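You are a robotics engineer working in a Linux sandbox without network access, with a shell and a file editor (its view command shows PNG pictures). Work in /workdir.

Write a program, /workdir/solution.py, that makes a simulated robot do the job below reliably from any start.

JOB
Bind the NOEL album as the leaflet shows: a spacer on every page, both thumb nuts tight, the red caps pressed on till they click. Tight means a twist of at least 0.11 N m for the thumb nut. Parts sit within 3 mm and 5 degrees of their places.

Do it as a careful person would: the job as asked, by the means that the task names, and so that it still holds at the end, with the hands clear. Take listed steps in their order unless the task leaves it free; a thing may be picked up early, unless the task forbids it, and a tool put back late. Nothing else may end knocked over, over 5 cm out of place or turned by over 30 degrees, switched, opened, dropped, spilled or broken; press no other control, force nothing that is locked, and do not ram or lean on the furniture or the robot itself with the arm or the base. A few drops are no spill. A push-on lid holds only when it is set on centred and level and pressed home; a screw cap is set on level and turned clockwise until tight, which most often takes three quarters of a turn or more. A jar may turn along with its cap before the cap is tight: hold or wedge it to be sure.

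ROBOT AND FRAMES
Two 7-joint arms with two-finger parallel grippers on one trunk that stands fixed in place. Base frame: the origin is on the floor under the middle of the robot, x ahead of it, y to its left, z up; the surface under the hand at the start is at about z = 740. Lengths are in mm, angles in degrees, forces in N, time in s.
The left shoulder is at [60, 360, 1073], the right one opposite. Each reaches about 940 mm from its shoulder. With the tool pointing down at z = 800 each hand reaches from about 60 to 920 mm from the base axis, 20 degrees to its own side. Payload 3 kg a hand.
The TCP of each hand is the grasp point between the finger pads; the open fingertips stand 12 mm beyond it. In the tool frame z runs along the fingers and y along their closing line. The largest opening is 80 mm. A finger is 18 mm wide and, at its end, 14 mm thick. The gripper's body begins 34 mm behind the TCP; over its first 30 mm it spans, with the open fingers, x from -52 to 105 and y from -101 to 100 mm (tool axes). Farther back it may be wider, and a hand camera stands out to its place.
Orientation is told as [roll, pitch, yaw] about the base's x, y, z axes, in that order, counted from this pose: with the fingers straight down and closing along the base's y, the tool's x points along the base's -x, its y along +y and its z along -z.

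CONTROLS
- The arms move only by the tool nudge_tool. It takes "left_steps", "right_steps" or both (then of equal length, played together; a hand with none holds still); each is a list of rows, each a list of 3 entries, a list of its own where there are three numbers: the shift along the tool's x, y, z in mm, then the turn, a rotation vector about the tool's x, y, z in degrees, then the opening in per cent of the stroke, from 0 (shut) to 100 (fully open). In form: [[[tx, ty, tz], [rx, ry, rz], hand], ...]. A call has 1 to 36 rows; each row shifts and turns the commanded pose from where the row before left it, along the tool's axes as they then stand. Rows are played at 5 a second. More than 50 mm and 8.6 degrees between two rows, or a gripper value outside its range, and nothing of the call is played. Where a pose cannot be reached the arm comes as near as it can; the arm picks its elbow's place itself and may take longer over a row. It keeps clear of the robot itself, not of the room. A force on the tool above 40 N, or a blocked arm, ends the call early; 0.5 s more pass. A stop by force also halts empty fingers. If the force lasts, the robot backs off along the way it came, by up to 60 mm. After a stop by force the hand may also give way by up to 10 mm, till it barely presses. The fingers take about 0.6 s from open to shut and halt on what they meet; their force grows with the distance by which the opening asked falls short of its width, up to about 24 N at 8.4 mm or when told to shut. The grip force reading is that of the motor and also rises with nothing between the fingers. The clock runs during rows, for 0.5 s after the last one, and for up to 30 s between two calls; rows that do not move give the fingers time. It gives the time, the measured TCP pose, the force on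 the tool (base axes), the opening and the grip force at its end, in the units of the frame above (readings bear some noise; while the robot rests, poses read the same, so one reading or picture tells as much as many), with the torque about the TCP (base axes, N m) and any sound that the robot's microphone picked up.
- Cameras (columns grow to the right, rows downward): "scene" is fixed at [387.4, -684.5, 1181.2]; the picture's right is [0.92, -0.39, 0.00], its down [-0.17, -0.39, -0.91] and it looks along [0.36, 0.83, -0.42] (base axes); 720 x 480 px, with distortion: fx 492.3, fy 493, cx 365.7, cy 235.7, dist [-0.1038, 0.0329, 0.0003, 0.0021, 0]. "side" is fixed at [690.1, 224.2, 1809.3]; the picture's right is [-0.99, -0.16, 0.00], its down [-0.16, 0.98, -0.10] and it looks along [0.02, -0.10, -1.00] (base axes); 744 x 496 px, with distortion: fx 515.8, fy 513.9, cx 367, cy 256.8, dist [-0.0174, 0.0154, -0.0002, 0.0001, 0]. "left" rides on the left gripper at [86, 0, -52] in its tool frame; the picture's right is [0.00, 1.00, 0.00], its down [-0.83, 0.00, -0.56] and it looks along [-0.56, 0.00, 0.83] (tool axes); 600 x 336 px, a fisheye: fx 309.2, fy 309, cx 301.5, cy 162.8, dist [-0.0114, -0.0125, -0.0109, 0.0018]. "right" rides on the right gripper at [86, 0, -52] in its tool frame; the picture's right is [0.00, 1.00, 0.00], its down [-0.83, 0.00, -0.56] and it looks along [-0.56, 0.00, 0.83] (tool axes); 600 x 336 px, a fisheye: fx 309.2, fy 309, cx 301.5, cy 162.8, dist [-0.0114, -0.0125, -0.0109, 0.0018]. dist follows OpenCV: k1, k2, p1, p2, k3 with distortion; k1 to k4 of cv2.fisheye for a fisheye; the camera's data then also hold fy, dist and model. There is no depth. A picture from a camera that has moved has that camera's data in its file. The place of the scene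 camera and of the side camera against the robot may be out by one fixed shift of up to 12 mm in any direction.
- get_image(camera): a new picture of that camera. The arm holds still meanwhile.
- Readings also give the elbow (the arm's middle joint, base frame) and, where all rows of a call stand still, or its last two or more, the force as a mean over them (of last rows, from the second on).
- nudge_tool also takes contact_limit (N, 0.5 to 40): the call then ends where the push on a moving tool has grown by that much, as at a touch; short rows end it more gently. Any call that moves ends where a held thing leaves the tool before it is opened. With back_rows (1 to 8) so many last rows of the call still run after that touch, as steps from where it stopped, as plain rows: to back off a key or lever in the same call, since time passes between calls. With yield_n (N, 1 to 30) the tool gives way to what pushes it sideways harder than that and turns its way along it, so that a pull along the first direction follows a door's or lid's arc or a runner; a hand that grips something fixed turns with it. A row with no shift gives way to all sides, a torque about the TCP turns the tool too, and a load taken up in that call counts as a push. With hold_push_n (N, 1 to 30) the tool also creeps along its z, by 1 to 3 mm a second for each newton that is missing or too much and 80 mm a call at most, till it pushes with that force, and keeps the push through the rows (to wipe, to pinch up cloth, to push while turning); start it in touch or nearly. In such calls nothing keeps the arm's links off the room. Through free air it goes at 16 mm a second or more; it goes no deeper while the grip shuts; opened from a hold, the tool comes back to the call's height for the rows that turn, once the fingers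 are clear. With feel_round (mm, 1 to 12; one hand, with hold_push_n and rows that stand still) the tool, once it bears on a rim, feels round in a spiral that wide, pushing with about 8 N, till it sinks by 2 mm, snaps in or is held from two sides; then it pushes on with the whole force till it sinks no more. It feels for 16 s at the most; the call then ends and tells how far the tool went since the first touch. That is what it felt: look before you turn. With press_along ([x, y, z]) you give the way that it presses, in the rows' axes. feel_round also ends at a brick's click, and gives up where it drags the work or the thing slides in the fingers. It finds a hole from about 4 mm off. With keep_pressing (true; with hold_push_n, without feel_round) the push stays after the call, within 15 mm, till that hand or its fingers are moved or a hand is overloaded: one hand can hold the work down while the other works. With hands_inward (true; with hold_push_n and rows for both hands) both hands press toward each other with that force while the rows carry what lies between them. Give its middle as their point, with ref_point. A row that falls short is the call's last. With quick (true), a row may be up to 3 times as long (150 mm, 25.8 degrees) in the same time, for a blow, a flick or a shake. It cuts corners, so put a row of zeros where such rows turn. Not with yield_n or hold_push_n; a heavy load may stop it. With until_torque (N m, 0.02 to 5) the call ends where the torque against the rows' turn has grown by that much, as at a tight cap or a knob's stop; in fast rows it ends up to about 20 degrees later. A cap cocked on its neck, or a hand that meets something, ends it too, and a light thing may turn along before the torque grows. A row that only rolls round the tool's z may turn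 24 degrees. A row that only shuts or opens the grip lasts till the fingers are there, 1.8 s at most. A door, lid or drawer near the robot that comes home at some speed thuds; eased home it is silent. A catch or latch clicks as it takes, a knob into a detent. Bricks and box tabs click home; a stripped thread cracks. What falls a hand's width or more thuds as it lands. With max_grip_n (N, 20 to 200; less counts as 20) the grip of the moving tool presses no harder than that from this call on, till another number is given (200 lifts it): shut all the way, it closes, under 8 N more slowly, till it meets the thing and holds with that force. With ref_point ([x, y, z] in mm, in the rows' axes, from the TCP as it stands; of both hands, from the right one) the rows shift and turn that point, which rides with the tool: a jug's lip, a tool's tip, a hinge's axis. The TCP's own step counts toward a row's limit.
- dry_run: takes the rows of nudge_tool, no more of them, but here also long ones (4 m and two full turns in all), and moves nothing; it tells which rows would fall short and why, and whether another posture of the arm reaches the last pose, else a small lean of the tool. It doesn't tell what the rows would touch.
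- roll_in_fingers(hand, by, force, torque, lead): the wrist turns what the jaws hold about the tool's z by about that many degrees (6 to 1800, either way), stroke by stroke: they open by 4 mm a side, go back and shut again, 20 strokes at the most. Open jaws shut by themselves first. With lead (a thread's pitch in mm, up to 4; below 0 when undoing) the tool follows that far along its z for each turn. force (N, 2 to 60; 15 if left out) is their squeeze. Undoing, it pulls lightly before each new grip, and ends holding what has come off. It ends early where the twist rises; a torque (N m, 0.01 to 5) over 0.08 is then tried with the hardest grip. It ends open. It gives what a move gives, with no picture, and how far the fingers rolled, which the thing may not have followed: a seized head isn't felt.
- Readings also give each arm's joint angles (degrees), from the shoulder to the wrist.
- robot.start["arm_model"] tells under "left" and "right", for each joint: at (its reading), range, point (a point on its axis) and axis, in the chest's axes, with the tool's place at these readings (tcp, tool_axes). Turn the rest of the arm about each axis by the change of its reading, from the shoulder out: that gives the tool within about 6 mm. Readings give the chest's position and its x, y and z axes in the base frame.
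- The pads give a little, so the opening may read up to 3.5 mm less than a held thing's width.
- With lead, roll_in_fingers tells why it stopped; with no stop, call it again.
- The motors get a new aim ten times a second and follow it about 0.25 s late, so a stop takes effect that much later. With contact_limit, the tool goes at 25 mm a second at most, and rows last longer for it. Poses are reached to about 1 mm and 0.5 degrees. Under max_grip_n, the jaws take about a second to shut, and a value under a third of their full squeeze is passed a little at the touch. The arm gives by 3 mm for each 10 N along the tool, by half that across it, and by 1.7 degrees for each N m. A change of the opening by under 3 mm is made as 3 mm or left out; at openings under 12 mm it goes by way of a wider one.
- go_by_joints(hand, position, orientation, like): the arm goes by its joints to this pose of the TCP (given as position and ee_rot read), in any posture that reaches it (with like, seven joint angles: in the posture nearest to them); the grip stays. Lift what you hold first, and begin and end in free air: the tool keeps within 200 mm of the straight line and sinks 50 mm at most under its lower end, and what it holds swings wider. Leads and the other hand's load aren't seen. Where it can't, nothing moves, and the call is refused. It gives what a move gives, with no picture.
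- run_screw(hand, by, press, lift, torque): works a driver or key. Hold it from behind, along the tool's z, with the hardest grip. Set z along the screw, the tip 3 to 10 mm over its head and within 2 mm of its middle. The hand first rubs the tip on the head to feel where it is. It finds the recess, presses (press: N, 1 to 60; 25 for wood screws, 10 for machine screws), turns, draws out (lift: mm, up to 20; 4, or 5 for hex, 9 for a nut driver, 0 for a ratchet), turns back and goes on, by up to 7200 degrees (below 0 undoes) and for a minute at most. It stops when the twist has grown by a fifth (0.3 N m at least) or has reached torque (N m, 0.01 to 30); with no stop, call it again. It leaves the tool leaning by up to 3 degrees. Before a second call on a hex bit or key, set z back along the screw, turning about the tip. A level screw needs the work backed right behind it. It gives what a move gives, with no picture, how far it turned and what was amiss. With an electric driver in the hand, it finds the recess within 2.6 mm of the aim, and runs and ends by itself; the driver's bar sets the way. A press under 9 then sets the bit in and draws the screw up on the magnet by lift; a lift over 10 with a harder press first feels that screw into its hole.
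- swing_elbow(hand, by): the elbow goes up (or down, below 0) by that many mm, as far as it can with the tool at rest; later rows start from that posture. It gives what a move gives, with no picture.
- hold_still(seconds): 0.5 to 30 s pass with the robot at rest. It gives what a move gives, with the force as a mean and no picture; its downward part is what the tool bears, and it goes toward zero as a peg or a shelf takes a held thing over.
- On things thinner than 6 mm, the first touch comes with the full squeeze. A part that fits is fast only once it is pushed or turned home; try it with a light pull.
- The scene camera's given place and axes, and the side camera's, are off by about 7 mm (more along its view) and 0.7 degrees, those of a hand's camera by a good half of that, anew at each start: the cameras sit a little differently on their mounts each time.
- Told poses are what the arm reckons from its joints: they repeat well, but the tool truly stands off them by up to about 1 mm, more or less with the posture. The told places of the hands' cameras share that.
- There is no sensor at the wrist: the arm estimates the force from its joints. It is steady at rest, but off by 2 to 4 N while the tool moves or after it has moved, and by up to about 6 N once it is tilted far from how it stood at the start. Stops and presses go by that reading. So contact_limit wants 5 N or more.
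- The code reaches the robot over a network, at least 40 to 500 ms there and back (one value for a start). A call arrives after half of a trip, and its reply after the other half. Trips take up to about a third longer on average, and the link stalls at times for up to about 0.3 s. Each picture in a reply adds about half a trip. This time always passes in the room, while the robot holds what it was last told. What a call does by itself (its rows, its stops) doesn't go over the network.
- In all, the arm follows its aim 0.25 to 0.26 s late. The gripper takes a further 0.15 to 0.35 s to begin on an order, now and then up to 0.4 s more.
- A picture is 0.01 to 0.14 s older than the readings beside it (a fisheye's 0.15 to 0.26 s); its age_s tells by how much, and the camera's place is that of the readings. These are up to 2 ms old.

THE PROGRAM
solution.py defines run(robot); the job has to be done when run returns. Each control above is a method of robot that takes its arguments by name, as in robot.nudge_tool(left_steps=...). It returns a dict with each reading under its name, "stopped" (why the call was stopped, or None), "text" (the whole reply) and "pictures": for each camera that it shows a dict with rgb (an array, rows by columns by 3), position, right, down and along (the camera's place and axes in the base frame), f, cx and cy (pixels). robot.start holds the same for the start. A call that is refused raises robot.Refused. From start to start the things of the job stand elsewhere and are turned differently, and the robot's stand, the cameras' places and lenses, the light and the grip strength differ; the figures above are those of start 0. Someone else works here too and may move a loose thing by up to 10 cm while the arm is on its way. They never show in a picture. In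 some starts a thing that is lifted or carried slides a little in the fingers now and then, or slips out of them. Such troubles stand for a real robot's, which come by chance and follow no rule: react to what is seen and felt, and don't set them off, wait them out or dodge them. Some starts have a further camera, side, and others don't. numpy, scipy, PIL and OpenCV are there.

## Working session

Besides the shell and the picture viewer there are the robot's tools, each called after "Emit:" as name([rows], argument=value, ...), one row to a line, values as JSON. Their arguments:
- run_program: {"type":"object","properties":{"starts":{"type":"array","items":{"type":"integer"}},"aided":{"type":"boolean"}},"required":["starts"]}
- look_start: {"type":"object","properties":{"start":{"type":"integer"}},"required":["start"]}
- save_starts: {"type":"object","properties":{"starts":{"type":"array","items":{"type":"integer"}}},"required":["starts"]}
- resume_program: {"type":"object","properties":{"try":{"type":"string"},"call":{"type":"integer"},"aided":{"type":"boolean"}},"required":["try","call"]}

Start 0 reads:
time: 0.0
left_position: [521.6, 274.0, 981.0]
left_ee_rot: [0.0, 0.1, 0.0]
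left_force: [0.0, 0.0, 0.0]
left_moment: [0.0, 0.0, 0.0]
left_width: 80.0
left_grasp_force: 0.0
left_joint angles: [5.9, -6.1, 4.7, 140.2, 0.7, 46.0, 10.0]
left_elbow: [107.1, 348.0, 1395.9]
right_position: [536.0, -228.7, 1077.1]
right_ee_rot: [0.0, 0.0, 0.0]
right_force: [0.0, 0.0, 0.0]
right_moment: [0.0, 0.0, 0.0]
right_width: 80.0
right_grasp_force: 0.0
right_joint angles: [9.7, -9.4, 5.5, 128.4, 1.0, 61.0, 14.7]
right_elbow: [86.9, -347.1, 1398.0]
chest position: [-0.1, 0.1, 1073.1]
chest axes: [[1.0, 0.0, 0.0], [0.0, 1.0, 0.0], [0.0, 0.0, 1.0]]
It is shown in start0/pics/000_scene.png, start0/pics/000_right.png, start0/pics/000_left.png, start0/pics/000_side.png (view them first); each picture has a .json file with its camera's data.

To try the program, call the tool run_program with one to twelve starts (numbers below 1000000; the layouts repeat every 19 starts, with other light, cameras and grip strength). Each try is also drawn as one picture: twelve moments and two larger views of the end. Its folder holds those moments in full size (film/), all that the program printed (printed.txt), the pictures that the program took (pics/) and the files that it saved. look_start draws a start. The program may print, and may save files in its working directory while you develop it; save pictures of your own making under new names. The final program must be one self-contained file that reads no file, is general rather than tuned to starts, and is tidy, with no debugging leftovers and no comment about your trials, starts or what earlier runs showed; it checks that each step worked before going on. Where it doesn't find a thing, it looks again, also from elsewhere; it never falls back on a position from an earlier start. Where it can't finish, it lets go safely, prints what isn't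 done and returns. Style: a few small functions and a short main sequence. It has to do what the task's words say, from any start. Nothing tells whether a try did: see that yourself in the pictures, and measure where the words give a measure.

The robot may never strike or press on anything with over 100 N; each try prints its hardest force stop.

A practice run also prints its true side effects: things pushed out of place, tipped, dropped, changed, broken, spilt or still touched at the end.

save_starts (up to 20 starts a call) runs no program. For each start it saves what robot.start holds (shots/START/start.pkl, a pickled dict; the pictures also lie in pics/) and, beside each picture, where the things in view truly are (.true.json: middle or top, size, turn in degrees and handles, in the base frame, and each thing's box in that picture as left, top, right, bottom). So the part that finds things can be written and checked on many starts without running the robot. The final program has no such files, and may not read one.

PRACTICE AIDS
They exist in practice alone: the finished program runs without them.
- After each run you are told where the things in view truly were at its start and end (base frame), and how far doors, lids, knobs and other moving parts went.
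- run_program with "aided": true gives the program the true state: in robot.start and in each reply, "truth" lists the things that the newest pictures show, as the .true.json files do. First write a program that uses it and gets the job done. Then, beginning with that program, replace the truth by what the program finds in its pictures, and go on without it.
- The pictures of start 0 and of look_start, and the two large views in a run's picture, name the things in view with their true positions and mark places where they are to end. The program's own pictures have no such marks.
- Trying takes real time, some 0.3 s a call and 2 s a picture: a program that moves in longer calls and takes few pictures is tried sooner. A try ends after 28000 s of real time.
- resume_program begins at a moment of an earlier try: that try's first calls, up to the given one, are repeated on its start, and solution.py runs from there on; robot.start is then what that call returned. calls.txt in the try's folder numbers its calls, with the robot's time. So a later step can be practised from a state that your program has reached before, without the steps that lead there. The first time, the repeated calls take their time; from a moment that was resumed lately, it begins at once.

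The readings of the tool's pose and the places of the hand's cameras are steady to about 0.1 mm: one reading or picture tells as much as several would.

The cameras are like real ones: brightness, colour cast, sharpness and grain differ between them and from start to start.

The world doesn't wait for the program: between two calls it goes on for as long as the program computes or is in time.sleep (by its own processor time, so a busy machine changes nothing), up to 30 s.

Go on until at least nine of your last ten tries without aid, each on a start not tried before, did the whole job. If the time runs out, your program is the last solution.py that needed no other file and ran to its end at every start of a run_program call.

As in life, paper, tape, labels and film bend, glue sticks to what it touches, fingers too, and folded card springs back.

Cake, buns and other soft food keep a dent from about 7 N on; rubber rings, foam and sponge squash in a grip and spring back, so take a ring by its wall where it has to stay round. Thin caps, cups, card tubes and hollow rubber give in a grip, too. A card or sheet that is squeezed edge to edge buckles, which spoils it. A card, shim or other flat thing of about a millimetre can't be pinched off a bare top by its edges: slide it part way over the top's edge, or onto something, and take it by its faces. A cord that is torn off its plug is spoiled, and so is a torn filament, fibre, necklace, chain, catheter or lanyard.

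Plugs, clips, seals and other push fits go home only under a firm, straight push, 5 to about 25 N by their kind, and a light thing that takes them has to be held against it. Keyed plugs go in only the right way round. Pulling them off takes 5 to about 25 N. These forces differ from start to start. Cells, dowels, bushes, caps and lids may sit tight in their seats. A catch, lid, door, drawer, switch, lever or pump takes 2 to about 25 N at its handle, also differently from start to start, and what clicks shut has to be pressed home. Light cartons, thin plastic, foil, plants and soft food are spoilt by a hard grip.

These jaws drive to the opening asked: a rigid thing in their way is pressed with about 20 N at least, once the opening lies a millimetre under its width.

```bash
cd /workdir; ls -laR . | head -50; cat start0/pics/*.json; nproc; free -g; python3 --version
```

```text
.:
total 16
drwxr-xr-x  4 agent agent 4096 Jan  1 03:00 .
drwxr-xr-x 22 root  root  4096 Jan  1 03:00 ..
drwxr-xr-x  2 agent agent 4096 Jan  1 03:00 pics
drwxr-xr-x  3 agent agent 4096 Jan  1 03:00 start0

./pics:
total 8
drwxr-xr-x 2 agent agent 4096 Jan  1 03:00 .
drwxr-xr-x 4 agent agent 4096 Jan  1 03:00 ..

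./start0:
total 12
drwxr-xr-x 3 agent agent 4096 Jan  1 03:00 .
drwxr-xr-x 4 agent agent 4096 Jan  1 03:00 ..
drwxr-xr-x 2 agent agent 4096 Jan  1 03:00 pics

./start0/pics:
total 1616
drwxr-xr-x 2 agent agent   4096 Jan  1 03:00 .
drwxr-xr-x 3 agent agent   4096 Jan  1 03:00 ..
-rw-r--r-- 1 agent agent    270 Jan  1  1970 000_left.json
-rw-r--r-- 1 agent agent 323027 Jan  1  1970 000_left.png
-rw-r--r-- 1 agent agent    273 Jan  1  1970 000_right.json
-rw-r--r-- 1 agent agent 291478 Jan  1  1970 000_right.png
-rw-r--r-- 1 agent agent    274 Jan  1  1970 000_scene.json
-rw-r--r-- 1 agent agent 472231 Jan  1  1970 000_scene.png
-rw-r--r-- 1 agent agent    275 Jan  1  1970 000_side.json
-rw-r--r-- 1 agent agent 533137 Jan  1  1970 000_side.png
{"position": [436.2, 274.3, 1032.8], "right": [0.0005, 1.0, 0.0007], "down": [0.8278, -0.0008, 0.5612], "along": [0.5612, 0.0004, -0.8278], "f": 309.2, "cx": 301.5, "cy": 162.8, "fy": 309.0, "dist": [-0.0114, -0.0125, -0.0109, 0.0018], "model": "fisheye", "age_s": 0.23}{"position": [448.7, -228.3, 1129.0], "right": [0.0008, 1.0, 0.0002], "down": [0.8269, -0.0007, 0.5623], "along": [0.5623, -0.0002, -0.8269], "f": 309.2, "cx": 301.5, "cy": 162.8, "fy": 309.0, "dist": [-0.0114, -0.0125, -0.0109, 0.0018], "model": "fisheye", "age_s": 0.179}{"position": [387.4, -684.5, 1181.2], "right": [0.9199, -0.3923, 0.0], "down": [-0.166, -0.3892, -0.9061], "along": [0.3554, 0.8334, -0.4231], "f": 492.3, "cx": 365.7, "cy": 235.7, "fy": 493.0, "dist": [-0.1038, 0.0329, 0.0003, 0.0021, 0], "model": "radial", "age_s": 0.024}{"position": [690.1, 224.2, 1809.3], "right": [-0.9876, -0.1568, 0.0], "down": [-0.156, 0.9828, -0.0991], "along": [0.0155, -0.0978, -0.9951], "f": 515.8, "cx": 367.0, "cy": 256.8, "fy": 513.9, "dist": [-0.0174, 0.0154, -0.0002, 0.0001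, 0], "model": "radial", "age_s": 0.029}2
               total        used        free      shared  buff/cache   available
Mem:               3           0           3           0           0           3
Swap:              0           0           0
Python 3.13.15
```

View /workdir/start0/pics/000_scene.png

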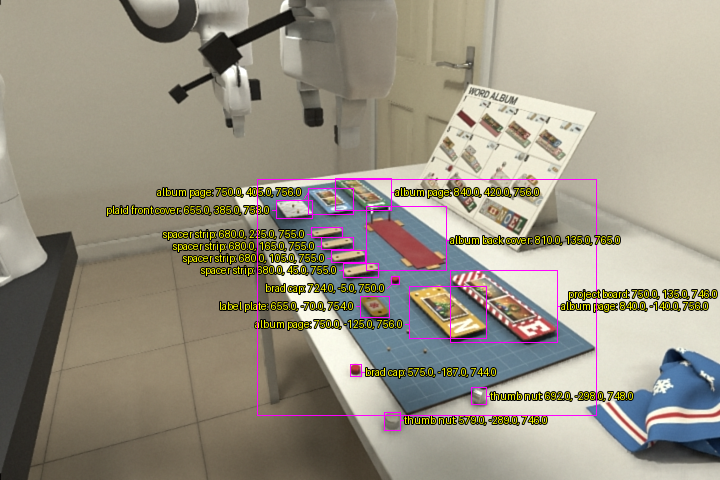

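View /workdir/start0/pics/000_right.png

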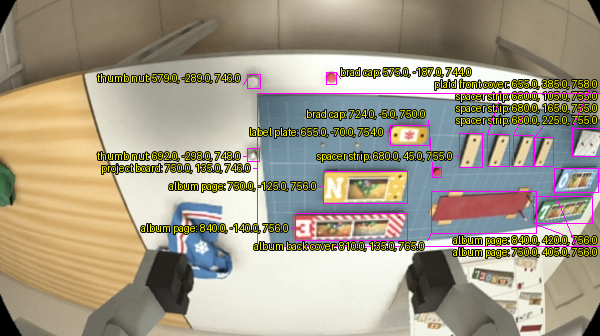

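View /workdir/start0/pics/000_left.png

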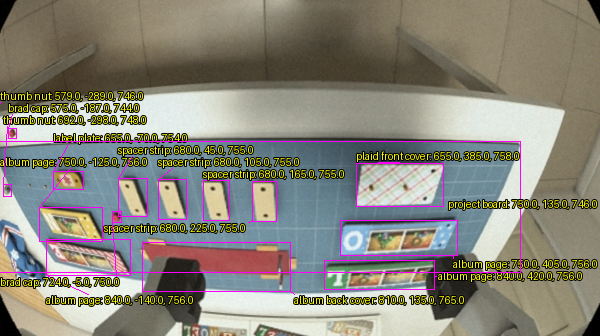

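View /workdir/start0/pics/000_side.png

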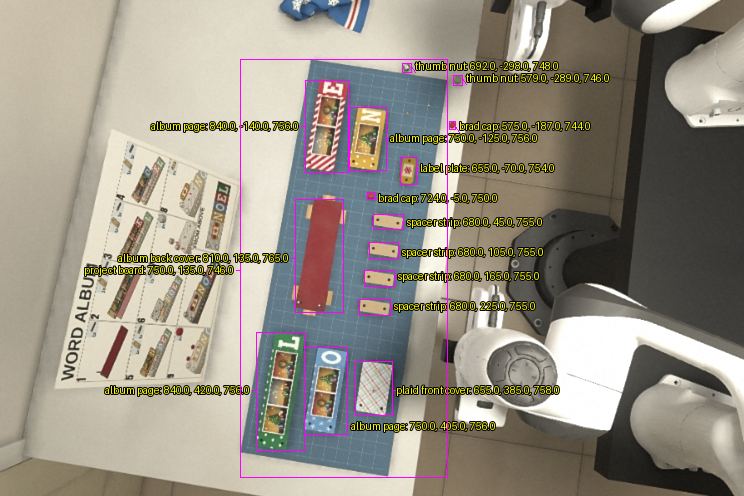

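Emit:
save_starts(starts=[0,1,2,3,4,5,6,7,8,9,10,11,12,13,14,15,16,17,18])

```text
shots/0: start.pkl, pics/000_scene.true.json, pics/000_right.true.json, pics/000_left.true.json, pics/000_side.true.json
shots/1: start.pkl, pics/000_scene.true.json, pics/000_right.true.json, pics/000_left.true.json, pics/000_side.true.json
shots/2: start.pkl, pics/000_scene.true.json, pics/000_right.true.json, pics/000_left.true.json, pics/000_side.true.json
shots/3: start.pkl, pics/000_scene.true.json, pics/000_right.true.json, pics/000_left.true.json, pics/000_side.true.json
shots/4: start.pkl, pics/000_scene.true.json, pics/000_right.true.json, pics/000_left.true.json, pics/000_side.true.json
shots/5: start.pkl, pics/000_scene.true.json, pics/000_right.true.json, pics/000_left.true.json, pics/000_side.true.json
shots/6: start.pkl, pics/000_scene.true.json, pics/000_right.true.json, pics/000_left.true.json, pics/000_side.true.json
shots/7: start.pkl, pics/000_scene.true.json, pics/000_right.true.json, pics/000_left.true.json, pics/000_side.true.json
shots/8: start.pkl, pics/000_scene.true.json, pics/000_right.true.json, pics/000_left.true.json, pics/000_side.true.json
shots/9: start.pkl, pics/000_scene.true.json, pics/000_right.true.json, pics/000_left.true.json, pics/000_side.true.json
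shots/10: start.pkl, pics/000_scene.true.json, pics/000_right.true.json, pics/000_left.true.json, pics/000_side.true.json
shots/11: start.pkl, pics/000_scene.true.json, pics/000_right.true.json, pics/000_left.true.json, pics/000_side.true.json
shots/12: start.pkl, pics/000_scene.true.json, pics/000_right.true.json, pics/000_left.true.json, pics/000_side.true.json
shots/13: start.pkl, pics/000_scene.true.json, pics/000_right.true.json, pics/000_left.true.json, pics/000_side.true.json
shots/14: start.pkl, pics/000_scene.true.json, pics/000_right.true.json, pics/000_left.true.json, pics/000_side.true.json
shots/15: start.pkl, pics/000_scene.true.json, pics/000_right.true.json, pics/000_left.true.json, pics/000_side.true.json
shots/16: start.pkl, pics/000_scene.true.json, pics/000_right.true.json, pics/000_left.true.json, pics/000_side.true.json
shots/17: start.pkl, pics/000_scene.true.json, pics/000_right.true.json, pics/000_left.true.json, pics/000_side.true.json
shots/18: start.pkl, pics/000_scene.true.json, pics/000_right.true.json, pics/000_left.true.json, pics/000_side.true.json
```

```bash
cd /workdir; ls shots/0 shots/0/pics; cat shots/0/pics/000_side.true.json; echo; python3 -c "
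import pickle
d=pickle.load(open('shots/0/start.pkl','rb'))
for k,v in d.items():
    if k!='pictures': print(k, ':', v)
print({k:list(v.keys()) for k,v in d['pictures'].items()})
"; pip list 2>/dev/null
```

```text
shots/0:
pics
start.pkl

shots/0/pics:
000_left.json
000_left.png
000_left.true.json
000_right.json
000_right.png
000_right.true.json
000_scene.json
000_scene.png
000_scene.true.json
000_side.json
000_side.png
000_side.true.json
{"time_s": 0.0, "things": [{"name": "album page", "centre": [840.0, 420.0, 756.0], "size": [228.0, 60.0, 6.0], "yaw": -90.0, "tilt": 0, "foot_top_z": [753.0, 759.0], "box": [256, 332, 304, 450]}, {"name": "spacer strip", "centre": [680.0, 225.0, 755.0], "size": [24.0, 60.0, 4.0], "yaw": -90.0, "tilt": 0, "foot_top_z": [753.0, 757.0], "box": [359, 299, 390, 315]}, {"name": "album page", "centre": [840.0, -140.0, 756.0], "size": [196.0, 60.0, 6.0], "yaw": -90.0, "tilt": 0, "foot_top_z": [753.0, 759.0], "box": [305, 80, 348, 172]}, {"name": "spacer strip", "centre": [680.0, 165.0, 755.0], "size": [24.0, 60.0, 4.0], "yaw": -90.0, "tilt": 0, "foot_top_z": [753.0, 757.0], "box": [364, 270, 394, 286]}, {"name": "album page", "centre": [750.0, 405.0, 756.0], "size": [164.0, 60.0, 6.0], "yaw": -90.0, "tilt": 0, "foot_top_z": [753.0, 759.0], "box": [304, 347, 347, 434]}, {"name": "spacer strip", "centre": [680.0, 105.0, 755.0], "size": [24.0, 60.0, 4.0], "yaw": -90.0, "tilt": 0, "foot_top_z": [753.0, 757.0], "box": [369, 242, 398, 258]}, {"name": "album page", "centre": [750.0, -125.0, 756.0], "size": [132.0, 60.0, 6.0], "yaw": -90.0, "tilt": 0, "foot_top_z": [753.0, 759.0], "box": [349, 107, 386, 170]}, {"name": "spacer strip", "centre": [680.0, 45.0, 755.0], "size": [24.0, 60.0, 4.0], "yaw": -90.0, "tilt": 0, "foot_top_z": [753.0, 757.0], "box":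 [373, 214, 403, 229]}, {"name": "plaid front cover", "centre": [655.0, 385.0, 758.0], "size": [100.0, 60.0, 10.0], "yaw": -90.0, "tilt": 0, "foot_top_z": [753.0, 763.0], "box": [355, 361, 392, 415]}, {"name": "label plate", "centre": [655.0, -70.0, 754.0], "size": [58.0, 28.0, 2.0], "yaw": -90.0, "tilt": 0, "foot_top_z": [753.0, 755.0], "box": [400, 157, 416, 184]}, {"name": "thumb nut", "centre": [692.0, -298.0, 748.0], "size": [17.0, 17.0, 12.0], "yaw": 28.0, "tilt": 90, "foot_top_z": [737.0, 760.0], "box": [402, 63, 411, 72]}, {"name": "brad cap", "centre": [575.0, -187.0, 744.0], "size": [14.0, 14.0, 9.0], "yaw": 163.0, "tilt": 0, "foot_top_z": [740.0, 749.0], "box": [449, 121, 455, 129]}, {"name": "thumb nut", "centre": [579.0, -289.0, 746.0], "size": [17.0, 17.0, 12.0], "yaw": -10.0, "tilt": 0, "foot_top_z": [740.0, 752.0], "box": [453, 75, 462, 85]}, {"name": "brad cap", "centre": [724.0, -5.0, 750.0], "size": [14.0, 14.0, 9.0], "yaw": -113.0, "tilt": 0, "foot_top_z": [746.0, 755.0], "box": [367, 192, 374, 199]}, {"name": "project board", "centre": [750.0, 135.0, 746.0], "size": [840.0, 300.0, 13.0], "yaw": -90.0, "tilt": 0, "foot_top_z": [740.0, 753.0], "box": [240, 59, 447, 477]}, {"name": "album back cover", "centre": [810.0, 135.0, 765.0], "size": [232.0, 60.0, 38.0], "yaw": -90.0, "tilt": 0, "foot_top_z": [746.0, 784.0], "box": [295, 199, 343, 312]}]}
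stopped : None
text : time: 0.0
left_position: [521.6, 274.0, 981.0]
left_ee_rot: [0.0, 0.1, 0.0]
left_force: [0.0, 0.0, 0.0]
left_moment: [0.0, 0.0, 0.0]
left_width: 80.0
left_grasp_force: 0.0
left_joint angles: [5.9, -6.1, 4.7, 140.2, 0.7, 46.0, 10.0]
left_elbow: [107.1, 348.0, 1395.9]
right_position: [536.0, -228.7, 1077.1]
right_ee_rot: [0.0, 0.0, 0.0]
right_force: [0.0, 0.0, 0.0]
right_moment: [0.0, 0.0, 0.0]
right_width: 80.0
right_grasp_force: 0.0
right_joint angles: [9.7, -9.4, 5.5, 128.4, 1.0, 61.0, 14.7]
right_elbow: [86.9, -347.1, 1398.0]
chest position: [-0.1, 0.1, 1073.1]
chest axes: [[1.0, 0.0, 0.0], [0.0, 1.0, 0.0], [0.0, 0.0, 1.0]]
time : 0.0
left_position : [521.6, 274.0, 981.0]
left_ee_rot : [0.0, 0.1, 0.0]
left_force : [0.0, 0.0, 0.0]
left_moment : [0.0, 0.0, 0.0]
left_width : 80.0
left_grasp_force : 0.0
left_joint angles : [5.9, -6.1, 4.7, 140.2, 0.7, 46.0, 10.0]
left_elbow : [107.1, 348.0, 1395.9]
right_position : [536.0, -228.7, 1077.1]
right_ee_rot : [0.0, 0.0, 0.0]
right_force : [0.0, 0.0, 0.0]
right_moment : [0.0, 0.0, 0.0]
right_width : 80.0
right_grasp_force : 0.0
right_joint angles : [9.7, -9.4, 5.5, 128.4, 1.0, 61.0, 14.7]
right_elbow : [86.9, -347.1, 1398.0]
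chest position : [-0.1, 0.1, 1073.1]
chest axes : [[1.0, 0.0, 0.0], [0.0, 1.0, 0.0], [0.0, 0.0, 1.0]]
arm_model : {'left': {'at': [5.86, -6.13, 4.69, 140.16, 0.68, 46.04, 10.03], 'range': [[-164.0, 164.0], [-99.0, 99.0], [-164.0, 164.0], [6.0, 174.0], [-164.0, 164.0], [-33.0, 179.0], [-209.0, 119.0]], 'point': [[60.0, 360.0, 0.0], [60.0, 360.0, 0.0], [26.5, 363.4, 314.2], [107.1, 348.4, 323.0], [435.2, 289.3, 115.3], [435.2, 289.3, 115.3], [521.7, 274.0, 8.1]], 'axis': [[0.0, 0.0, -1.0], [0.1022, 0.9948, 0.0], [0.1062, -0.0109, -0.9943], [0.1826, 0.9831, 0.0087], [-0.7077, 0.1253, 0.6953], [0.1746, 0.9846, 0.0002], [0.0015, -0.0005, 1.0]], 'slides': [False, False, False, False, False, False, False], 'tcp': [521.5, 274.0, -91.9], 'tool_axes': [[-1.0, 0.0005, 0.0015], [0.0005, 1.0, 0.0005], [-0.0015, 0.0005, -1.0]]}, 'right': {'at': [9.68, -9.43, 5.52, 128.39, 1.04, 61.01, 14.65], 'range': [[-164.0, 164.0], [-99.0, 99.0], [-164.0, 164.0], [6.0, 174.0], [-164.0, 164.0], [-33.0, 179.0], [-209.0, 119.0]], 'point': [[60.0, -360.0, 0.0], [60.0, -360.0, 0.0], [8.9, -368.7, 311.7], [87.5, -347.3, 325.2], [450.8, -250.9, 211.2], [450.8, -250.9, 211.2], [535.9, -228.7, 104.2]], 'axis': [[0.0, 0.0, 1.0], [-0.1681, 0.9858, 0.0], [-0.1616, -0.0276, 0.9865], [-0.261, 0.9652, -0.0158], [0.8463, 0.2209, -0.4847], [-0.2525, 0.9676, 0.0002], [-0.0001, 0.0001, -1.0]], 'slides': [False, False, False, False, False, False, False], 'tcp': [535.9, -228.7, 4.2], 'tool_axes': [[-1.0, 0.0006, 0.0001], [0.0006, 1.0, 0.0001], [-0.0001, 0.0001, -1.0]]}}
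{'scene': ['position', 'right', 'down', 'along', 'f', 'cx', 'cy', 'fy', 'dist', 'model', 'age_s', 'rgb'], 'right': ['position', 'right', 'down', 'along', 'f', 'cx', 'cy', 'fy', 'dist', 'model', 'age_s', 'rgb'], 'left': ['position', 'right', 'down', 'along', 'f', 'cx', 'cy', 'fy', 'dist', 'model', 'age_s', 'rgb'], 'side': ['position', 'right', 'down', 'along', 'f', 'cx', 'cy', 'fy', 'dist', 'model', 'age_s', 'rgb']}
```

```bash
cd /workdir; cat > tools_dump.py <<'E'
import json,glob,pickle,sys
for s in range(19):
    d=pickle.load(open(f'shots/{s}/start.pkl','rb'))
    print('==',s,list(d['pictures']),d['left_position'],d['left_ee_rot'],d['right_position'],d['right_ee_rot'],d['chest position'])
    seen=[]
    for f in glob.glob(f'shots/{s}/pics/*.true.json'):
        for t in json.load(open(f))['things']:
            k=(t['name'],tuple(t['centre']),tuple(t['size']),t['yaw'],t['tilt'])
            if k not in seen: seen.append(k)
    for k in sorted(seen): print('  ',k)
E
python3 tools_dump.py | head -120; python3 -c "import cv2,scipy,numpy;print(cv2.__version__,scipy.__version__,numpy.__version__)"
```

```text
== 0 ['scene', 'right', 'left', 'side'] [521.6, 274.0, 981.0] [0.0, 0.1, 0.0] [536.0, -228.7, 1077.1] [0.0, 0.0, 0.0] [-0.1, 0.1, 1073.1]
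   ('album back cover', (810.0, 135.0, 765.0), (232.0, 60.0, 38.0), -90.0, 0)
   ('album page', (750.0, -125.0, 756.0), (132.0, 60.0, 6.0), -90.0, 0)
   ('album page', (750.0, 405.0, 756.0), (164.0, 60.0, 6.0), -90.0, 0)
   ('album page', (840.0, -140.0, 756.0), (196.0, 60.0, 6.0), -90.0, 0)
   ('album page', (840.0, 420.0, 756.0), (228.0, 60.0, 6.0), -90.0, 0)
   ('brad cap', (575.0, -187.0, 744.0), (14.0, 14.0, 9.0), 163.0, 0)
   ('brad cap', (724.0, -5.0, 750.0), (14.0, 14.0, 9.0), -113.0, 0)
   ('label plate', (655.0, -70.0, 754.0), (58.0, 28.0, 2.0), -90.0, 0)
   ('plaid front cover', (655.0, 385.0, 758.0), (100.0, 60.0, 10.0), -90.0, 0)
   ('project board', (750.0, 135.0, 746.0), (840.0, 300.0, 13.0), -90.0, 0)
   ('spacer strip', (680.0, 45.0, 755.0), (24.0, 60.0, 4.0), -90.0, 0)
   ('spacer strip', (680.0, 105.0, 755.0), (24.0, 60.0, 4.0), -90.0, 0)
   ('spacer strip', (680.0, 165.0, 755.0), (24.0, 60.0, 4.0), -90.0, 0)
   ('spacer strip', (680.0, 225.0, 755.0), (24.0, 60.0, 4.0), -90.0, 0)
   ('thumb nut', (579.0, -289.0, 746.0), (17.0, 17.0, 12.0), -10.0, 0)
   ('thumb nut', (692.0, -298.0, 748.0), (17.0, 17.0, 12.0), 28.0, 90)
== 1 ['scene', 'right', 'left', 'side'] [588.6, 250.5, 1081.9] [0.0, 0.1, 0.0] [511.9, -253.8, 1071.1] [0.0, 0.0, 0.1] [0.1, -0.1, 1072.9]
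   ('album page', (750.0, -225.0, 756.0), (132.0, 60.0, 6.0), -90.0, 0)
   ('album page', (750.0, 305.0, 756.0), (164.0, 60.0, 6.0), -90.0, 0)
   ('album page', (840.0, -240.0, 756.0), (196.0, 60.0, 6.0), -90.0, 0)
   ('album page', (840.0, 320.0, 756.0), (228.0, 60.0, 6.0), -90.0, 0)
   ('brad cap', (593.0, -280.0, 744.0), (14.0, 14.0, 9.0), 67.0, 0)
   ('brad cap', (652.0, -369.0, 750.0), (14.0, 14.0, 9.0), -147.0, 0)
   ('label plate', (655.0, -170.0, 754.0), (58.0, 28.0, 2.0), -90.0, 0)
   ('plaid front cover', (655.0, 285.0, 758.0), (100.0, 60.0, 10.0), -90.0, 0)
   ('project board', (750.0, 35.0, 746.0), (840.0, 300.0, 13.0), -90.0, 0)
   ('spacer strip', (680.0, -55.0, 755.0), (24.0, 60.0, 4.0), -90.0, 0)
   ('spacer strip', (680.0, 5.0, 755.0), (24.0, 60.0, 4.0), -90.0, 0)
   ('spacer strip', (680.0, 65.0, 755.0), (24.0, 60.0, 4.0), -90.0, 0)
   ('spacer strip', (680.0, 125.0, 755.0), (24.0, 60.0, 4.0), -90.0, 0)
   ('thumb nut', (687.0, -347.0, 752.0), (17.0, 17.0, 12.0), 52.0, 0)
   ('thumb nut', (714.0, -90.0, 752.0), (17.0, 17.0, 12.0), -164.0, 0)
== 2 ['scene', 'right', 'left', 'side'] [556.3, 298.9, 1020.5] [0.0, -0.1, 0.0] [561.6, -212.0, 1011.9] [0.0, 0.0, 0.0] [0.1, -0.1, 1073.1]
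   ('album back cover', (810.0, 135.0, 765.0), (232.0, 60.0, 38.0), -90.0, 0)
   ('album page', (750.0, -125.0, 756.0), (132.0, 60.0, 6.0), -90.0, 0)
   ('album page', (750.0, 405.0, 756.0), (164.0, 60.0, 6.0), -90.0, 0)
   ('album page', (840.0, -140.0, 756.0), (196.0, 60.0, 6.0), -90.0, 0)
   ('album page', (840.0, 420.0, 756.0), (228.0, 60.0, 6.0), -90.0, 0)
   ('brad cap', (654.0, -179.0, 750.0), (14.0, 14.0, 9.0), -54.0, 0)
   ('brad cap', (712.0, -252.0, 750.0), (14.0, 14.0, 9.0), 81.0, 0)
   ('label plate', (655.0, -70.0, 754.0), (58.0, 28.0, 2.0), -90.0, 0)
   ('plaid front cover', (655.0, 385.0, 758.0), (100.0, 60.0, 10.0), -90.0, 0)
   ('project board', (750.0, 135.0, 746.0), (840.0, 300.0, 13.0), -90.0, 0)
   ('spacer strip', (680.0, 45.0, 755.0), (24.0, 60.0, 4.0), -90.0, 0)
   ('spacer strip', (680.0, 105.0, 755.0), (24.0, 60.0, 4.0), -90.0, 0)
   ('spacer strip', (680.0, 165.0, 755.0), (24.0, 60.0, 4.0), -90.0, 0)
   ('spacer strip', (680.0, 225.0, 755.0), (24.0, 60.0, 4.0), -90.0, 0)
   ('thumb nut', (588.0, -264.0, 746.0), (17.0, 17.0, 12.0), -70.0, 0)
   ('thumb nut', (595.0, -309.0, 746.0), (17.0, 17.0, 12.0), -139.0, 0)
== 3 ['scene', 'right', 'left', 'side'] [637.7, 255.5, 996.0] [0.0, 0.1, 0.0] [617.1, -269.2, 1007.2] [0.0, 0.0, 0.1] [0.0, -0.1, 1073.0]
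   ('album back cover', (810.0, 135.0, 765.0), (232.0, 60.0, 38.0), -90.0, 0)
   ('album page', (750.0, -125.0, 756.0), (132.0, 60.0, 6.0), -90.0, 0)
   ('album page', (750.0, 405.0, 756.0), (164.0, 60.0, 6.0), -90.0, 0)
   ('album page', (840.0, -140.0, 756.0), (196.0, 60.0, 6.0), -90.0, 0)
   ('album page', (840.0, 420.0, 756.0), (228.0, 60.0, 6.0), -90.0, 0)
   ('brad cap', (583.0, -303.0, 744.0), (14.0, 14.0, 9.0), -29.0, 0)
   ('brad cap', (702.0, -226.0, 750.0), (14.0, 14.0, 9.0), 0.0, 0)
   ('label plate', (655.0, -70.0, 754.0), (58.0, 28.0, 2.0), -90.0, 0)
   ('plaid front cover', (655.0, 385.0, 758.0), (100.0, 60.0, 10.0), -90.0, 0)
   ('project board', (750.0, 135.0, 746.0), (840.0, 300.0, 13.0), -90.0, 0)
   ('spacer strip', (680.0, 45.0, 755.0), (24.0, 60.0, 4.0), -90.0, 0)
   ('spacer strip', (680.0, 105.0, 755.0), (24.0, 60.0, 4.0), -90.0, 0)
   ('spacer strip', (680.0, 165.0, 755.0), (24.0, 60.0, 4.0), -90.0, 0)
   ('spacer strip', (680.0, 225.0, 755.0), (24.0, 60.0, 4.0), -90.0, 0)
   ('thumb nut', (636.0, -299.0, 746.0), (17.0, 17.0, 12.0), 19.0, 0)
   ('thumb nut', (779.0, -4.0, 752.0), (17.0, 17.0, 12.0), -167.0, 0)
== 4 ['scene', 'right', 'left', 'side'] [556.5, 179.1, 1025.9] [0.0, 0.0, 0.1] [482.6, -244.7, 1084.6] [0.0, 0.0, 0.0] [-0.1, 0.0, 1073.0]
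   ('album back cover', (810.0, 35.0, 765.0), (232.0, 60.0, 38.0), -90.0, 0)
   ('album page', (750.0, -225.0, 756.0), (132.0, 60.0, 6.0), -90.0, 0)
   ('album page', (750.0, 305.0, 756.0), (164.0, 60.0, 6.0), -90.0, 0)
   ('album page', (840.0, -240.0, 756.0), (196.0, 60.0, 6.0), -90.0, 0)
   ('album page', (840.0, 320.0, 756.0), (228.0, 60.0, 6.0), -90.0, 0)
   ('brad cap', (659.0, -340.0, 750.0), (14.0, 14.0, 9.0), 124.0, 0)
   ('brad cap', (755.0, -320.0, 750.0), (14.0, 14.0, 9.0), 127.0, 0)
   ('label plate', (655.0, -170.0, 754.0), (58.0, 28.0, 2.0), -90.0, 0)
   ('plaid front cover', (655.0, 285.0, 758.0), (100.0, 60.0, 10.0), -90.0, 0)
   ('project board', (750.0, 35.0, 746.0), (840.0, 300.0, 13.0), -90.0, 0)
   ('spacer strip', (680.0, -55.0, 755.0), (24.0, 60.0, 4.0), -90.0, 0)
   ('spacer strip', (680.0, 5.0, 755.0), (24.0, 60.0, 4.0), -90.0, 0)
   ('spacer strip', (680.0, 65.0, 755.0), (24.0, 60.0, 4.0), -90.0, 0)
   ('spacer strip', (680.0, 125.0, 755.0), (24.0, 60.0, 4.0), -90.0, 0)
   ('thumb nut', (575.0, -388.0, 746.0), (17.0, 17.0, 12.0), -69.0, 0)
   ('thumb nut', (714.0, -345.0, 752.0), (17.0, 17.0, 12.0), -120.0, 0)
== 5 ['scene', 'right', 'left', 'side'] [517.3, 189.2, 1007.9] [0.0, 0.0, 0.0] [523.5, -246.1, 1062.8] [0.0, -0.1, -0.1] [0.1, 0.2, 1073.1]
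   ('album back cover', (810.0, -15.0, 765.0), (232.0, 60.0, 38.0), -90.0, 0)
   ('album page', (750.0, -275.0, 756.0), (132.0, 60.0, 6.0), -90.0, 0)
   ('album page', (750.0, 255.0, 756.0), (164.0, 60.0, 6.0), -90.0, 0)
   ('album page', (840.0, -290.0, 756.0), (196.0, 60.0, 6.0), -90.0, 0)
   ('album page', (840.0, 270.0, 756.0), (228.0, 60.0, 6.0), -90.0, 0)
   ('brad cap', (695.0, -202.0, 750.0), (14.0, 14.0, 9.0), 145.0, 0)
   ('brad cap', (737.0, -408.0, 750.0), (14.0, 14.0, 9.0), 127.0, 0)
   ('label plate', (655.0, -220.0, 754.0), (58.0, 28.0, 2.0), -90.0, 0)
   ('plaid front cover', (655.0, 235.0, 758.0), (100.0, 60.0, 10.0), -90.0, 0)
   ('project board', (750.0, -15.0, 746.0), (840.0, 300.0, 13.0), -90.0, 0)
   ('spacer strip', (680.0, -105.0, 755.0), (24.0, 60.0, 4.0), -90.0, 0)
   ('spacer strip', (680.0, -45.0, 755.0), (24.0, 60.0, 4.0), -90.0, 0)
   ('spacer strip', (680.0, 15.0, 755.0), (24.0, 60.0, 4.0), -90.0, 0)
   ('spacer strip', (680.0, 75.0, 755.0), (24.0, 60.0, 4.0), -90.0, 0)
   ('thumb nut', (575.0, -321.0, 746.0), (17.0, 17.0, 12.0), -147.0, 0)
   ('thumb nut', (698.0, -383.0, 752.0), (17.0, 17.0, 12.0), 36.0, 0)
== 6 ['scene', 'right', 'left', 'side'] [624.1, 168.3, 1046.4] [0.0, 0.0, 0.0] [553.2, -316.9, 1040.9] [0.0, 0.0, 0.0] [-0.0, -0.0, 1073.0]
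   ('album back cover', (810.0, 35.0, 765.0), (232.0, 60.0, 38.0), -90.0, 0)
   ('album page', (750.0, -225.0, 756.0), (132.0, 60.0, 6.0), -90.0, 0)
   ('album page', (750.0, 305.0, 756.0), (164.0, 60.0, 6.0), -90.0, 0)
   ('album page', (840.0, -240.0, 756.0), (196.0, 60.0, 6.0), -90.0, 0)
   ('album page', (840.0, 320.0, 756.0), (228.0, 60.0, 6.0), -90.0, 0)
   ('brad cap', (745.0, -79.0, 750.0), (14.0, 14.0, 9.0), -11.0, 0)
   ('brad cap', (759.0, -124.0, 750.0), (14.0, 14.0, 9.0), -3.0, 0)
   ('label plate', (655.0, -170.0, 754.0), (58.0, 28.0, 2.0), -90.0, 0)
   ('plaid front cover', (655.0, 285.0, 758.0), (100.0, 60.0, 10.0), -90.0, 0)
   ('project board', (750.0, 35.0, 746.0), (840.0, 300.0, 13.0), -90.0, 0)
   ('spacer strip', (680.0, -55.0, 755.0), (24.0, 60.0, 4.0), -90.0, 0)
   ('spacer strip', (680.0, 5.0, 755.0), (24.0, 60.0, 4.0), -90.0, 0)
   ('spacer strip', (680.0, 65.0, 755.0), (24.0, 60.0, 4.0), -90.0, 0)
   ('spacer strip', (680.0, 125.0, 755.0), (24.0, 60.0, 4.0), -90.0, 0)
   ('thumb nut', (576.0, -358.0, 746.0), (17.0, 17.0, 12.0), 123.0, 0)
   ('thumb nut', (728.0, -413.0, 746.0), (17.0, 17.0, 12.0), 103.0, 0)
== 7 ['scene', 'right', 'left', 'side'] [661.5, 222.2, 1004.4] [0.0, 0.0, 0.0] [500.6, -233.1, 1060.7] [0.0, 0.0, 0.0] [-0.1, -0.1, 1072.9]
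   ('album back cover', (810.0, 35.0, 765.0), (232.0, 60.0, 38.0), -90.0, 0)
4.12.0 1.16.1 2.3.5
```

```bash
cd /workdir; python3 tools_dump.py | grep -E "==|nut|cap|board|back" | tail -n +49; python3 tools_dump.py | grep -vE "==|nut|cap|board|back|page|spacer|label|plaid" | head; python3 tools_dump.py | grep -E "page|plaid|label|spacer" | awk -F"[(,]" '{print $2,$4,$8,$11}' | sort | uniq -c
```

```text
== 7 ['scene', 'right', 'left', 'side'] [661.5, 222.2, 1004.4] [0.0, 0.0, 0.0] [500.6, -233.1, 1060.7] [0.0, 0.0, 0.0] [-0.1, -0.1, 1072.9]
   ('album back cover', (810.0, 35.0, 765.0), (232.0, 60.0, 38.0), -90.0, 0)
   ('brad cap', (579.0, -343.0, 744.0), (14.0, 14.0, 9.0), 25.0, 0)
   ('brad cap', (750.0, -376.0, 750.0), (14.0, 14.0, 9.0), 145.0, 0)
   ('project board', (750.0, 35.0, 746.0), (840.0, 300.0, 13.0), -90.0, 0)
   ('thumb nut', (586.0, -380.0, 746.0), (17.0, 17.0, 12.0), -43.0, 0)
   ('thumb nut', (667.0, -357.0, 752.0), (17.0, 17.0, 12.0), 90.0, 0)
== 8 ['scene', 'right', 'left', 'side'] [639.3, 177.2, 1079.7] [-0.1, 0.2, 0.1] [597.2, -283.1, 980.7] [0.0, 0.0, 0.0] [-0.1, 0.1, 1073.0]
   ('album back cover', (810.0, 35.0, 765.0), (232.0, 60.0, 38.0), -90.0, 0)
   ('brad cap', (667.0, -299.0, 750.0), (14.0, 14.0, 9.0), -1.0, 0)
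   ('brad cap', (723.0, -99.0, 750.0), (14.0, 14.0, 9.0), 109.0, 0)
   ('project board', (750.0, 35.0, 746.0), (840.0, 300.0, 13.0), -90.0, 0)
   ('thumb nut', (657.0, -355.0, 752.0), (17.0, 17.0, 12.0), -87.0, 0)
   ('thumb nut', (773.0, -411.0, 746.0), (17.0, 17.0, 12.0), 135.0, 0)
== 9 ['scene', 'right', 'left', 'side'] [481.6, 218.6, 1056.6] [0.0, 0.1, 0.0] [612.5, -301.9, 1078.7] [0.0, -0.1, 0.0] [-0.0, 0.0, 1073.0]
   ('brad cap', (650.0, -357.0, 750.0), (14.0, 14.0, 9.0), 134.0, 0)
   ('brad cap', (728.0, -105.0, 750.0), (14.0, 14.0, 9.0), -135.0, 0)
   ('thumb nut', (615.0, -291.0, 752.0), (17.0, 17.0, 12.0), 131.0, 0)
   ('thumb nut', (742.0, -59.0, 752.0), (17.0, 17.0, 12.0), -151.0, 0)
== 10 ['scene', 'right', 'left', 'side'] [541.2, 224.8, 1029.3] [0.0, 0.1, 0.0] [571.8, -259.2, 1088.4] [0.0, 0.0, 0.0] [0.1, 0.1, 1072.8]
   ('album back cover', (810.0, 135.0, 765.0), (232.0, 60.0, 38.0), -90.0, 0)
   ('brad cap', (610.0, -189.0, 750.0), (14.0, 14.0, 9.0), -41.0, 0)
   ('brad cap', (731.0, 70.0, 750.0), (14.0, 14.0, 9.0), 154.0, 0)
   ('project board', (750.0, 135.0, 746.0), (840.0, 300.0, 13.0), -90.0, 0)
   ('thumb nut', (574.0, -241.0, 746.0), (17.0, 17.0, 12.0), -126.0, 0)
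   ('thumb nut', (776.0, -313.0, 746.0), (17.0, 17.0, 12.0), 72.0, 0)
== 11 ['scene', 'right', 'left', 'side'] [524.5, 193.7, 1031.6] [0.0, 0.1, -0.1] [565.5, -245.7, 1049.6] [0.0, 0.0, 0.0] [-0.2, -0.2, 1072.9]
   ('album back cover', (810.0, 35.0, 765.0), (232.0, 60.0, 38.0), -90.0, 0)
   ('brad cap', (744.0, -108.0, 750.0), (14.0, 14.0, 9.0), 112.0, 0)
   ('brad cap', (782.0, -333.0, 750.0), (14.0, 14.0, 9.0), 77.0, 0)
   ('project board', (750.0, 35.0, 746.0), (840.0, 300.0, 13.0), -90.0, 0)
   ('thumb nut', (578.0, -309.0, 746.0), (17.0, 17.0, 12.0), 75.0, 0)
   ('thumb nut', (586.0, -380.0, 748.0), (17.0, 17.0, 12.0), -75.0, 90)
== 12 ['scene', 'right', 'left', 'side'] [536.7, 274.5, 1026.2] [0.0, 0.0, 0.0] [485.0, -266.8, 1067.9] [0.0, 0.0, 0.0] [-0.0, 0.2, 1073.0]
   ('brad cap', (574.0, -392.0, 744.0), (14.0, 14.0, 9.0), 54.0, 0)
   ('brad cap', (817.0, -112.0, 750.0), (14.0, 14.0, 9.0), 63.0, 0)
   ('project board', (750.0, 35.0, 746.0), (840.0, 300.0, 13.0), -90.0, 0)
   ('thumb nut', (643.0, -308.0, 752.0), (17.0, 17.0, 12.0), -13.0, 0)
   ('thumb nut', (733.0, -56.0, 752.0), (17.0, 17.0, 12.0), -172.0, 0)
== 13 ['scene', 'right', 'left', 'side'] [521.2, 128.0, 983.6] [0.0, 0.0, 0.0] [532.6, -279.3, 988.2] [0.0, 0.0, 0.0] [0.1, 0.0, 1073.0]
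   ('album back cover', (810.0, 35.0, 765.0), (232.0, 60.0, 38.0), -90.0, 0)
   ('brad cap', (602.0, -293.0, 750.0), (14.0, 14.0, 9.0), 101.0, 0)
   ('brad cap', (676.0, -226.0, 750.0), (14.0, 14.0, 9.0), -37.0, 0)
   ('project board', (750.0, 35.0, 746.0), (840.0, 300.0, 13.0), -90.0, 0)
   ('thumb nut', (610.0, -355.0, 752.0), (17.0, 17.0, 12.0), 38.0, 0)
   ('thumb nut', (653.0, -381.0, 752.0), (17.0, 17.0, 12.0), 40.0, 0)
== 14 ['scene', 'right', 'left', 'side'] [580.5, 243.6, 1030.4] [0.1, 0.0, 0.0] [654.2, -193.9, 1074.5] [0.0, 0.0, 0.0] [0.1, 0.1, 1072.9]
   ('album back cover', (810.0, 85.0, 765.0), (232.0, 60.0, 38.0), -90.0, 0)
   ('brad cap', (580.0, -280.0, 744.0), (14.0, 14.0, 9.0), -135.0, 0)
   ('brad cap', (733.0, -285.0, 750.0), (14.0, 14.0, 9.0), -155.0, 0)
   ('project board', (750.0, 85.0, 746.0), (840.0, 300.0, 13.0), -90.0, 0)
   ('thumb nut', (775.0, -67.0, 752.0), (17.0, 17.0, 12.0), 103.0, 0)
   ('thumb nut', (784.0, -320.0, 752.0), (17.0, 17.0, 12.0), 72.0, 0)
== 15 ['scene', 'right', 'left', 'side'] [534.5, 183.2, 991.1] [0.0, 0.0, 0.1] [477.0, -274.3, 997.2] [0.0, 0.0, 0.1] [0.1, 0.0, 1073.0]
   ('album back cover', (810.0, 35.0, 765.0), (232.0, 60.0, 38.0), -90.0, 0)
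   ('brad cap', (694.0, -114.0, 750.0), (14.0, 14.0, 9.0), -59.0, 0)
   ('brad cap', (756.0, -78.0, 750.0), (14.0, 14.0, 9.0), -9.0, 0)
   ('project board', (750.0, 35.0, 746.0), (840.0, 300.0, 13.0), -90.0, 0)
   ('thumb nut', (674.0, -374.0, 752.0), (17.0, 17.0, 12.0), 63.0, 0)
   ('thumb nut', (754.0, -364.0, 752.0), (17.0, 17.0, 12.0), -85.0, 0)
== 16 ['scene', 'right', 'left', 'side'] [543.3, 236.1, 1075.5] [0.0, 0.0, 0.1] [503.6, -178.0, 991.4] [0.0, -0.1, 0.0] [-0.1, -0.0, 1073.0]
   ('album back cover', (810.0, 35.0, 765.0), (232.0, 60.0, 38.0), -90.0, 0)
   ('brad cap', (696.0, -152.0, 750.0), (14.0, 14.0, 9.0), 20.0, 0)
   ('brad cap', (740.0, -90.0, 750.0), (14.0, 14.0, 9.0), -137.0, 0)
   ('project board', (750.0, 35.0, 746.0), (840.0, 300.0, 13.0), -90.0, 0)
   ('thumb nut', (602.0, -378.0, 752.0), (17.0, 17.0, 12.0), -31.0, 0)
   ('thumb nut', (730.0, -129.0, 752.0), (17.0, 17.0, 12.0), -91.0, 0)
== 17 ['scene', 'right', 'left', 'side'] [607.5, 310.0, 1011.8] [0.0, 0.0, 0.1] [591.3, -284.3, 1058.3] [0.0, 0.0, 0.0] [0.1, -0.0, 1073.1]
   ('album back cover', (810.0, 35.0, 765.0), (232.0, 60.0, 38.0), -90.0, 0)
   ('brad cap', (717.0, -412.0, 744.0), (14.0, 14.0, 9.0), 83.0, 0)
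   ('brad cap', (742.0, -72.0, 750.0), (14.0, 14.0, 9.0), 96.0, 0)
   ('project board', (750.0, 35.0, 746.0), (840.0, 300.0, 13.0), -90.0, 0)
   ('thumb nut', (703.0, -104.0, 752.0), (17.0, 17.0, 12.0), 84.0, 0)
   ('thumb nut', (762.0, -354.0, 752.0), (17.0, 17.0, 12.0), -162.0, 0)
== 18 ['scene', 'right', 'left', 'side'] [554.8, 225.3, 1031.4] [0.0, 0.0, 0.0] [534.9, -186.1, 1017.5] [0.0, 0.0, 0.0] [0.0, 0.1, 1072.9]
   ('album back cover', (810.0, 135.0, 765.0), (232.0, 60.0, 38.0), -90.0, 0)
   ('brad cap', (660.0, -238.0, 750.0), (14.0, 14.0, 9.0), 28.0, 0)
   ('brad cap', (668.0, -312.0, 744.0), (14.0, 14.0, 9.0), 156.0, 0)
   ('project board', (750.0, 135.0, 746.0), (840.0, 300.0, 13.0), -90.0, 0)
   ('thumb nut', (583.0, -290.0, 746.0), (17.0, 17.0, 12.0), -68.0, 0)
   ('thumb nut', (699.0, -246.0, 752.0), (17.0, 17.0, 12.0), -110.0, 0)
     19 'album page' 750.0 132.0  -90.0
     19 'album page' 750.0 164.0  -90.0
     19 'album page' 840.0 196.0  -90.0
     19 'album page' 840.0 228.0  -90.0
     19 'label plate' 655.0 58.0  -90.0
     19 'plaid front cover' 655.0 100.0  -90.0
     76 'spacer strip' 680.0 24.0  -90.0
```

```bash
cd /workdir; mkdir -p v; python3 -c "
import cv2,numpy as np
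for cam in ['scene','side']:
    ims=[]
    for s in range(19):
        im=cv2.imread(f'shots/{s}/pics/000_{cam}.png')
        if im is None: im=np.zeros((480,720,3),np.uint8)
        im=cv2.resize(im,(480,320),interpolation=cv2.INTER_AREA); cv2.putText(im,str(s),(5,20),0,0.7,(0,0,255),2)
        ims.append(im)
    ims.append(ims[0]*0)
    cv2.imwrite(f'v/all_{cam}.png',np.vstack([np.hstack(ims[i:i+4]) for i in range(0,20,4)]))
"
```

```text
(no output)
```

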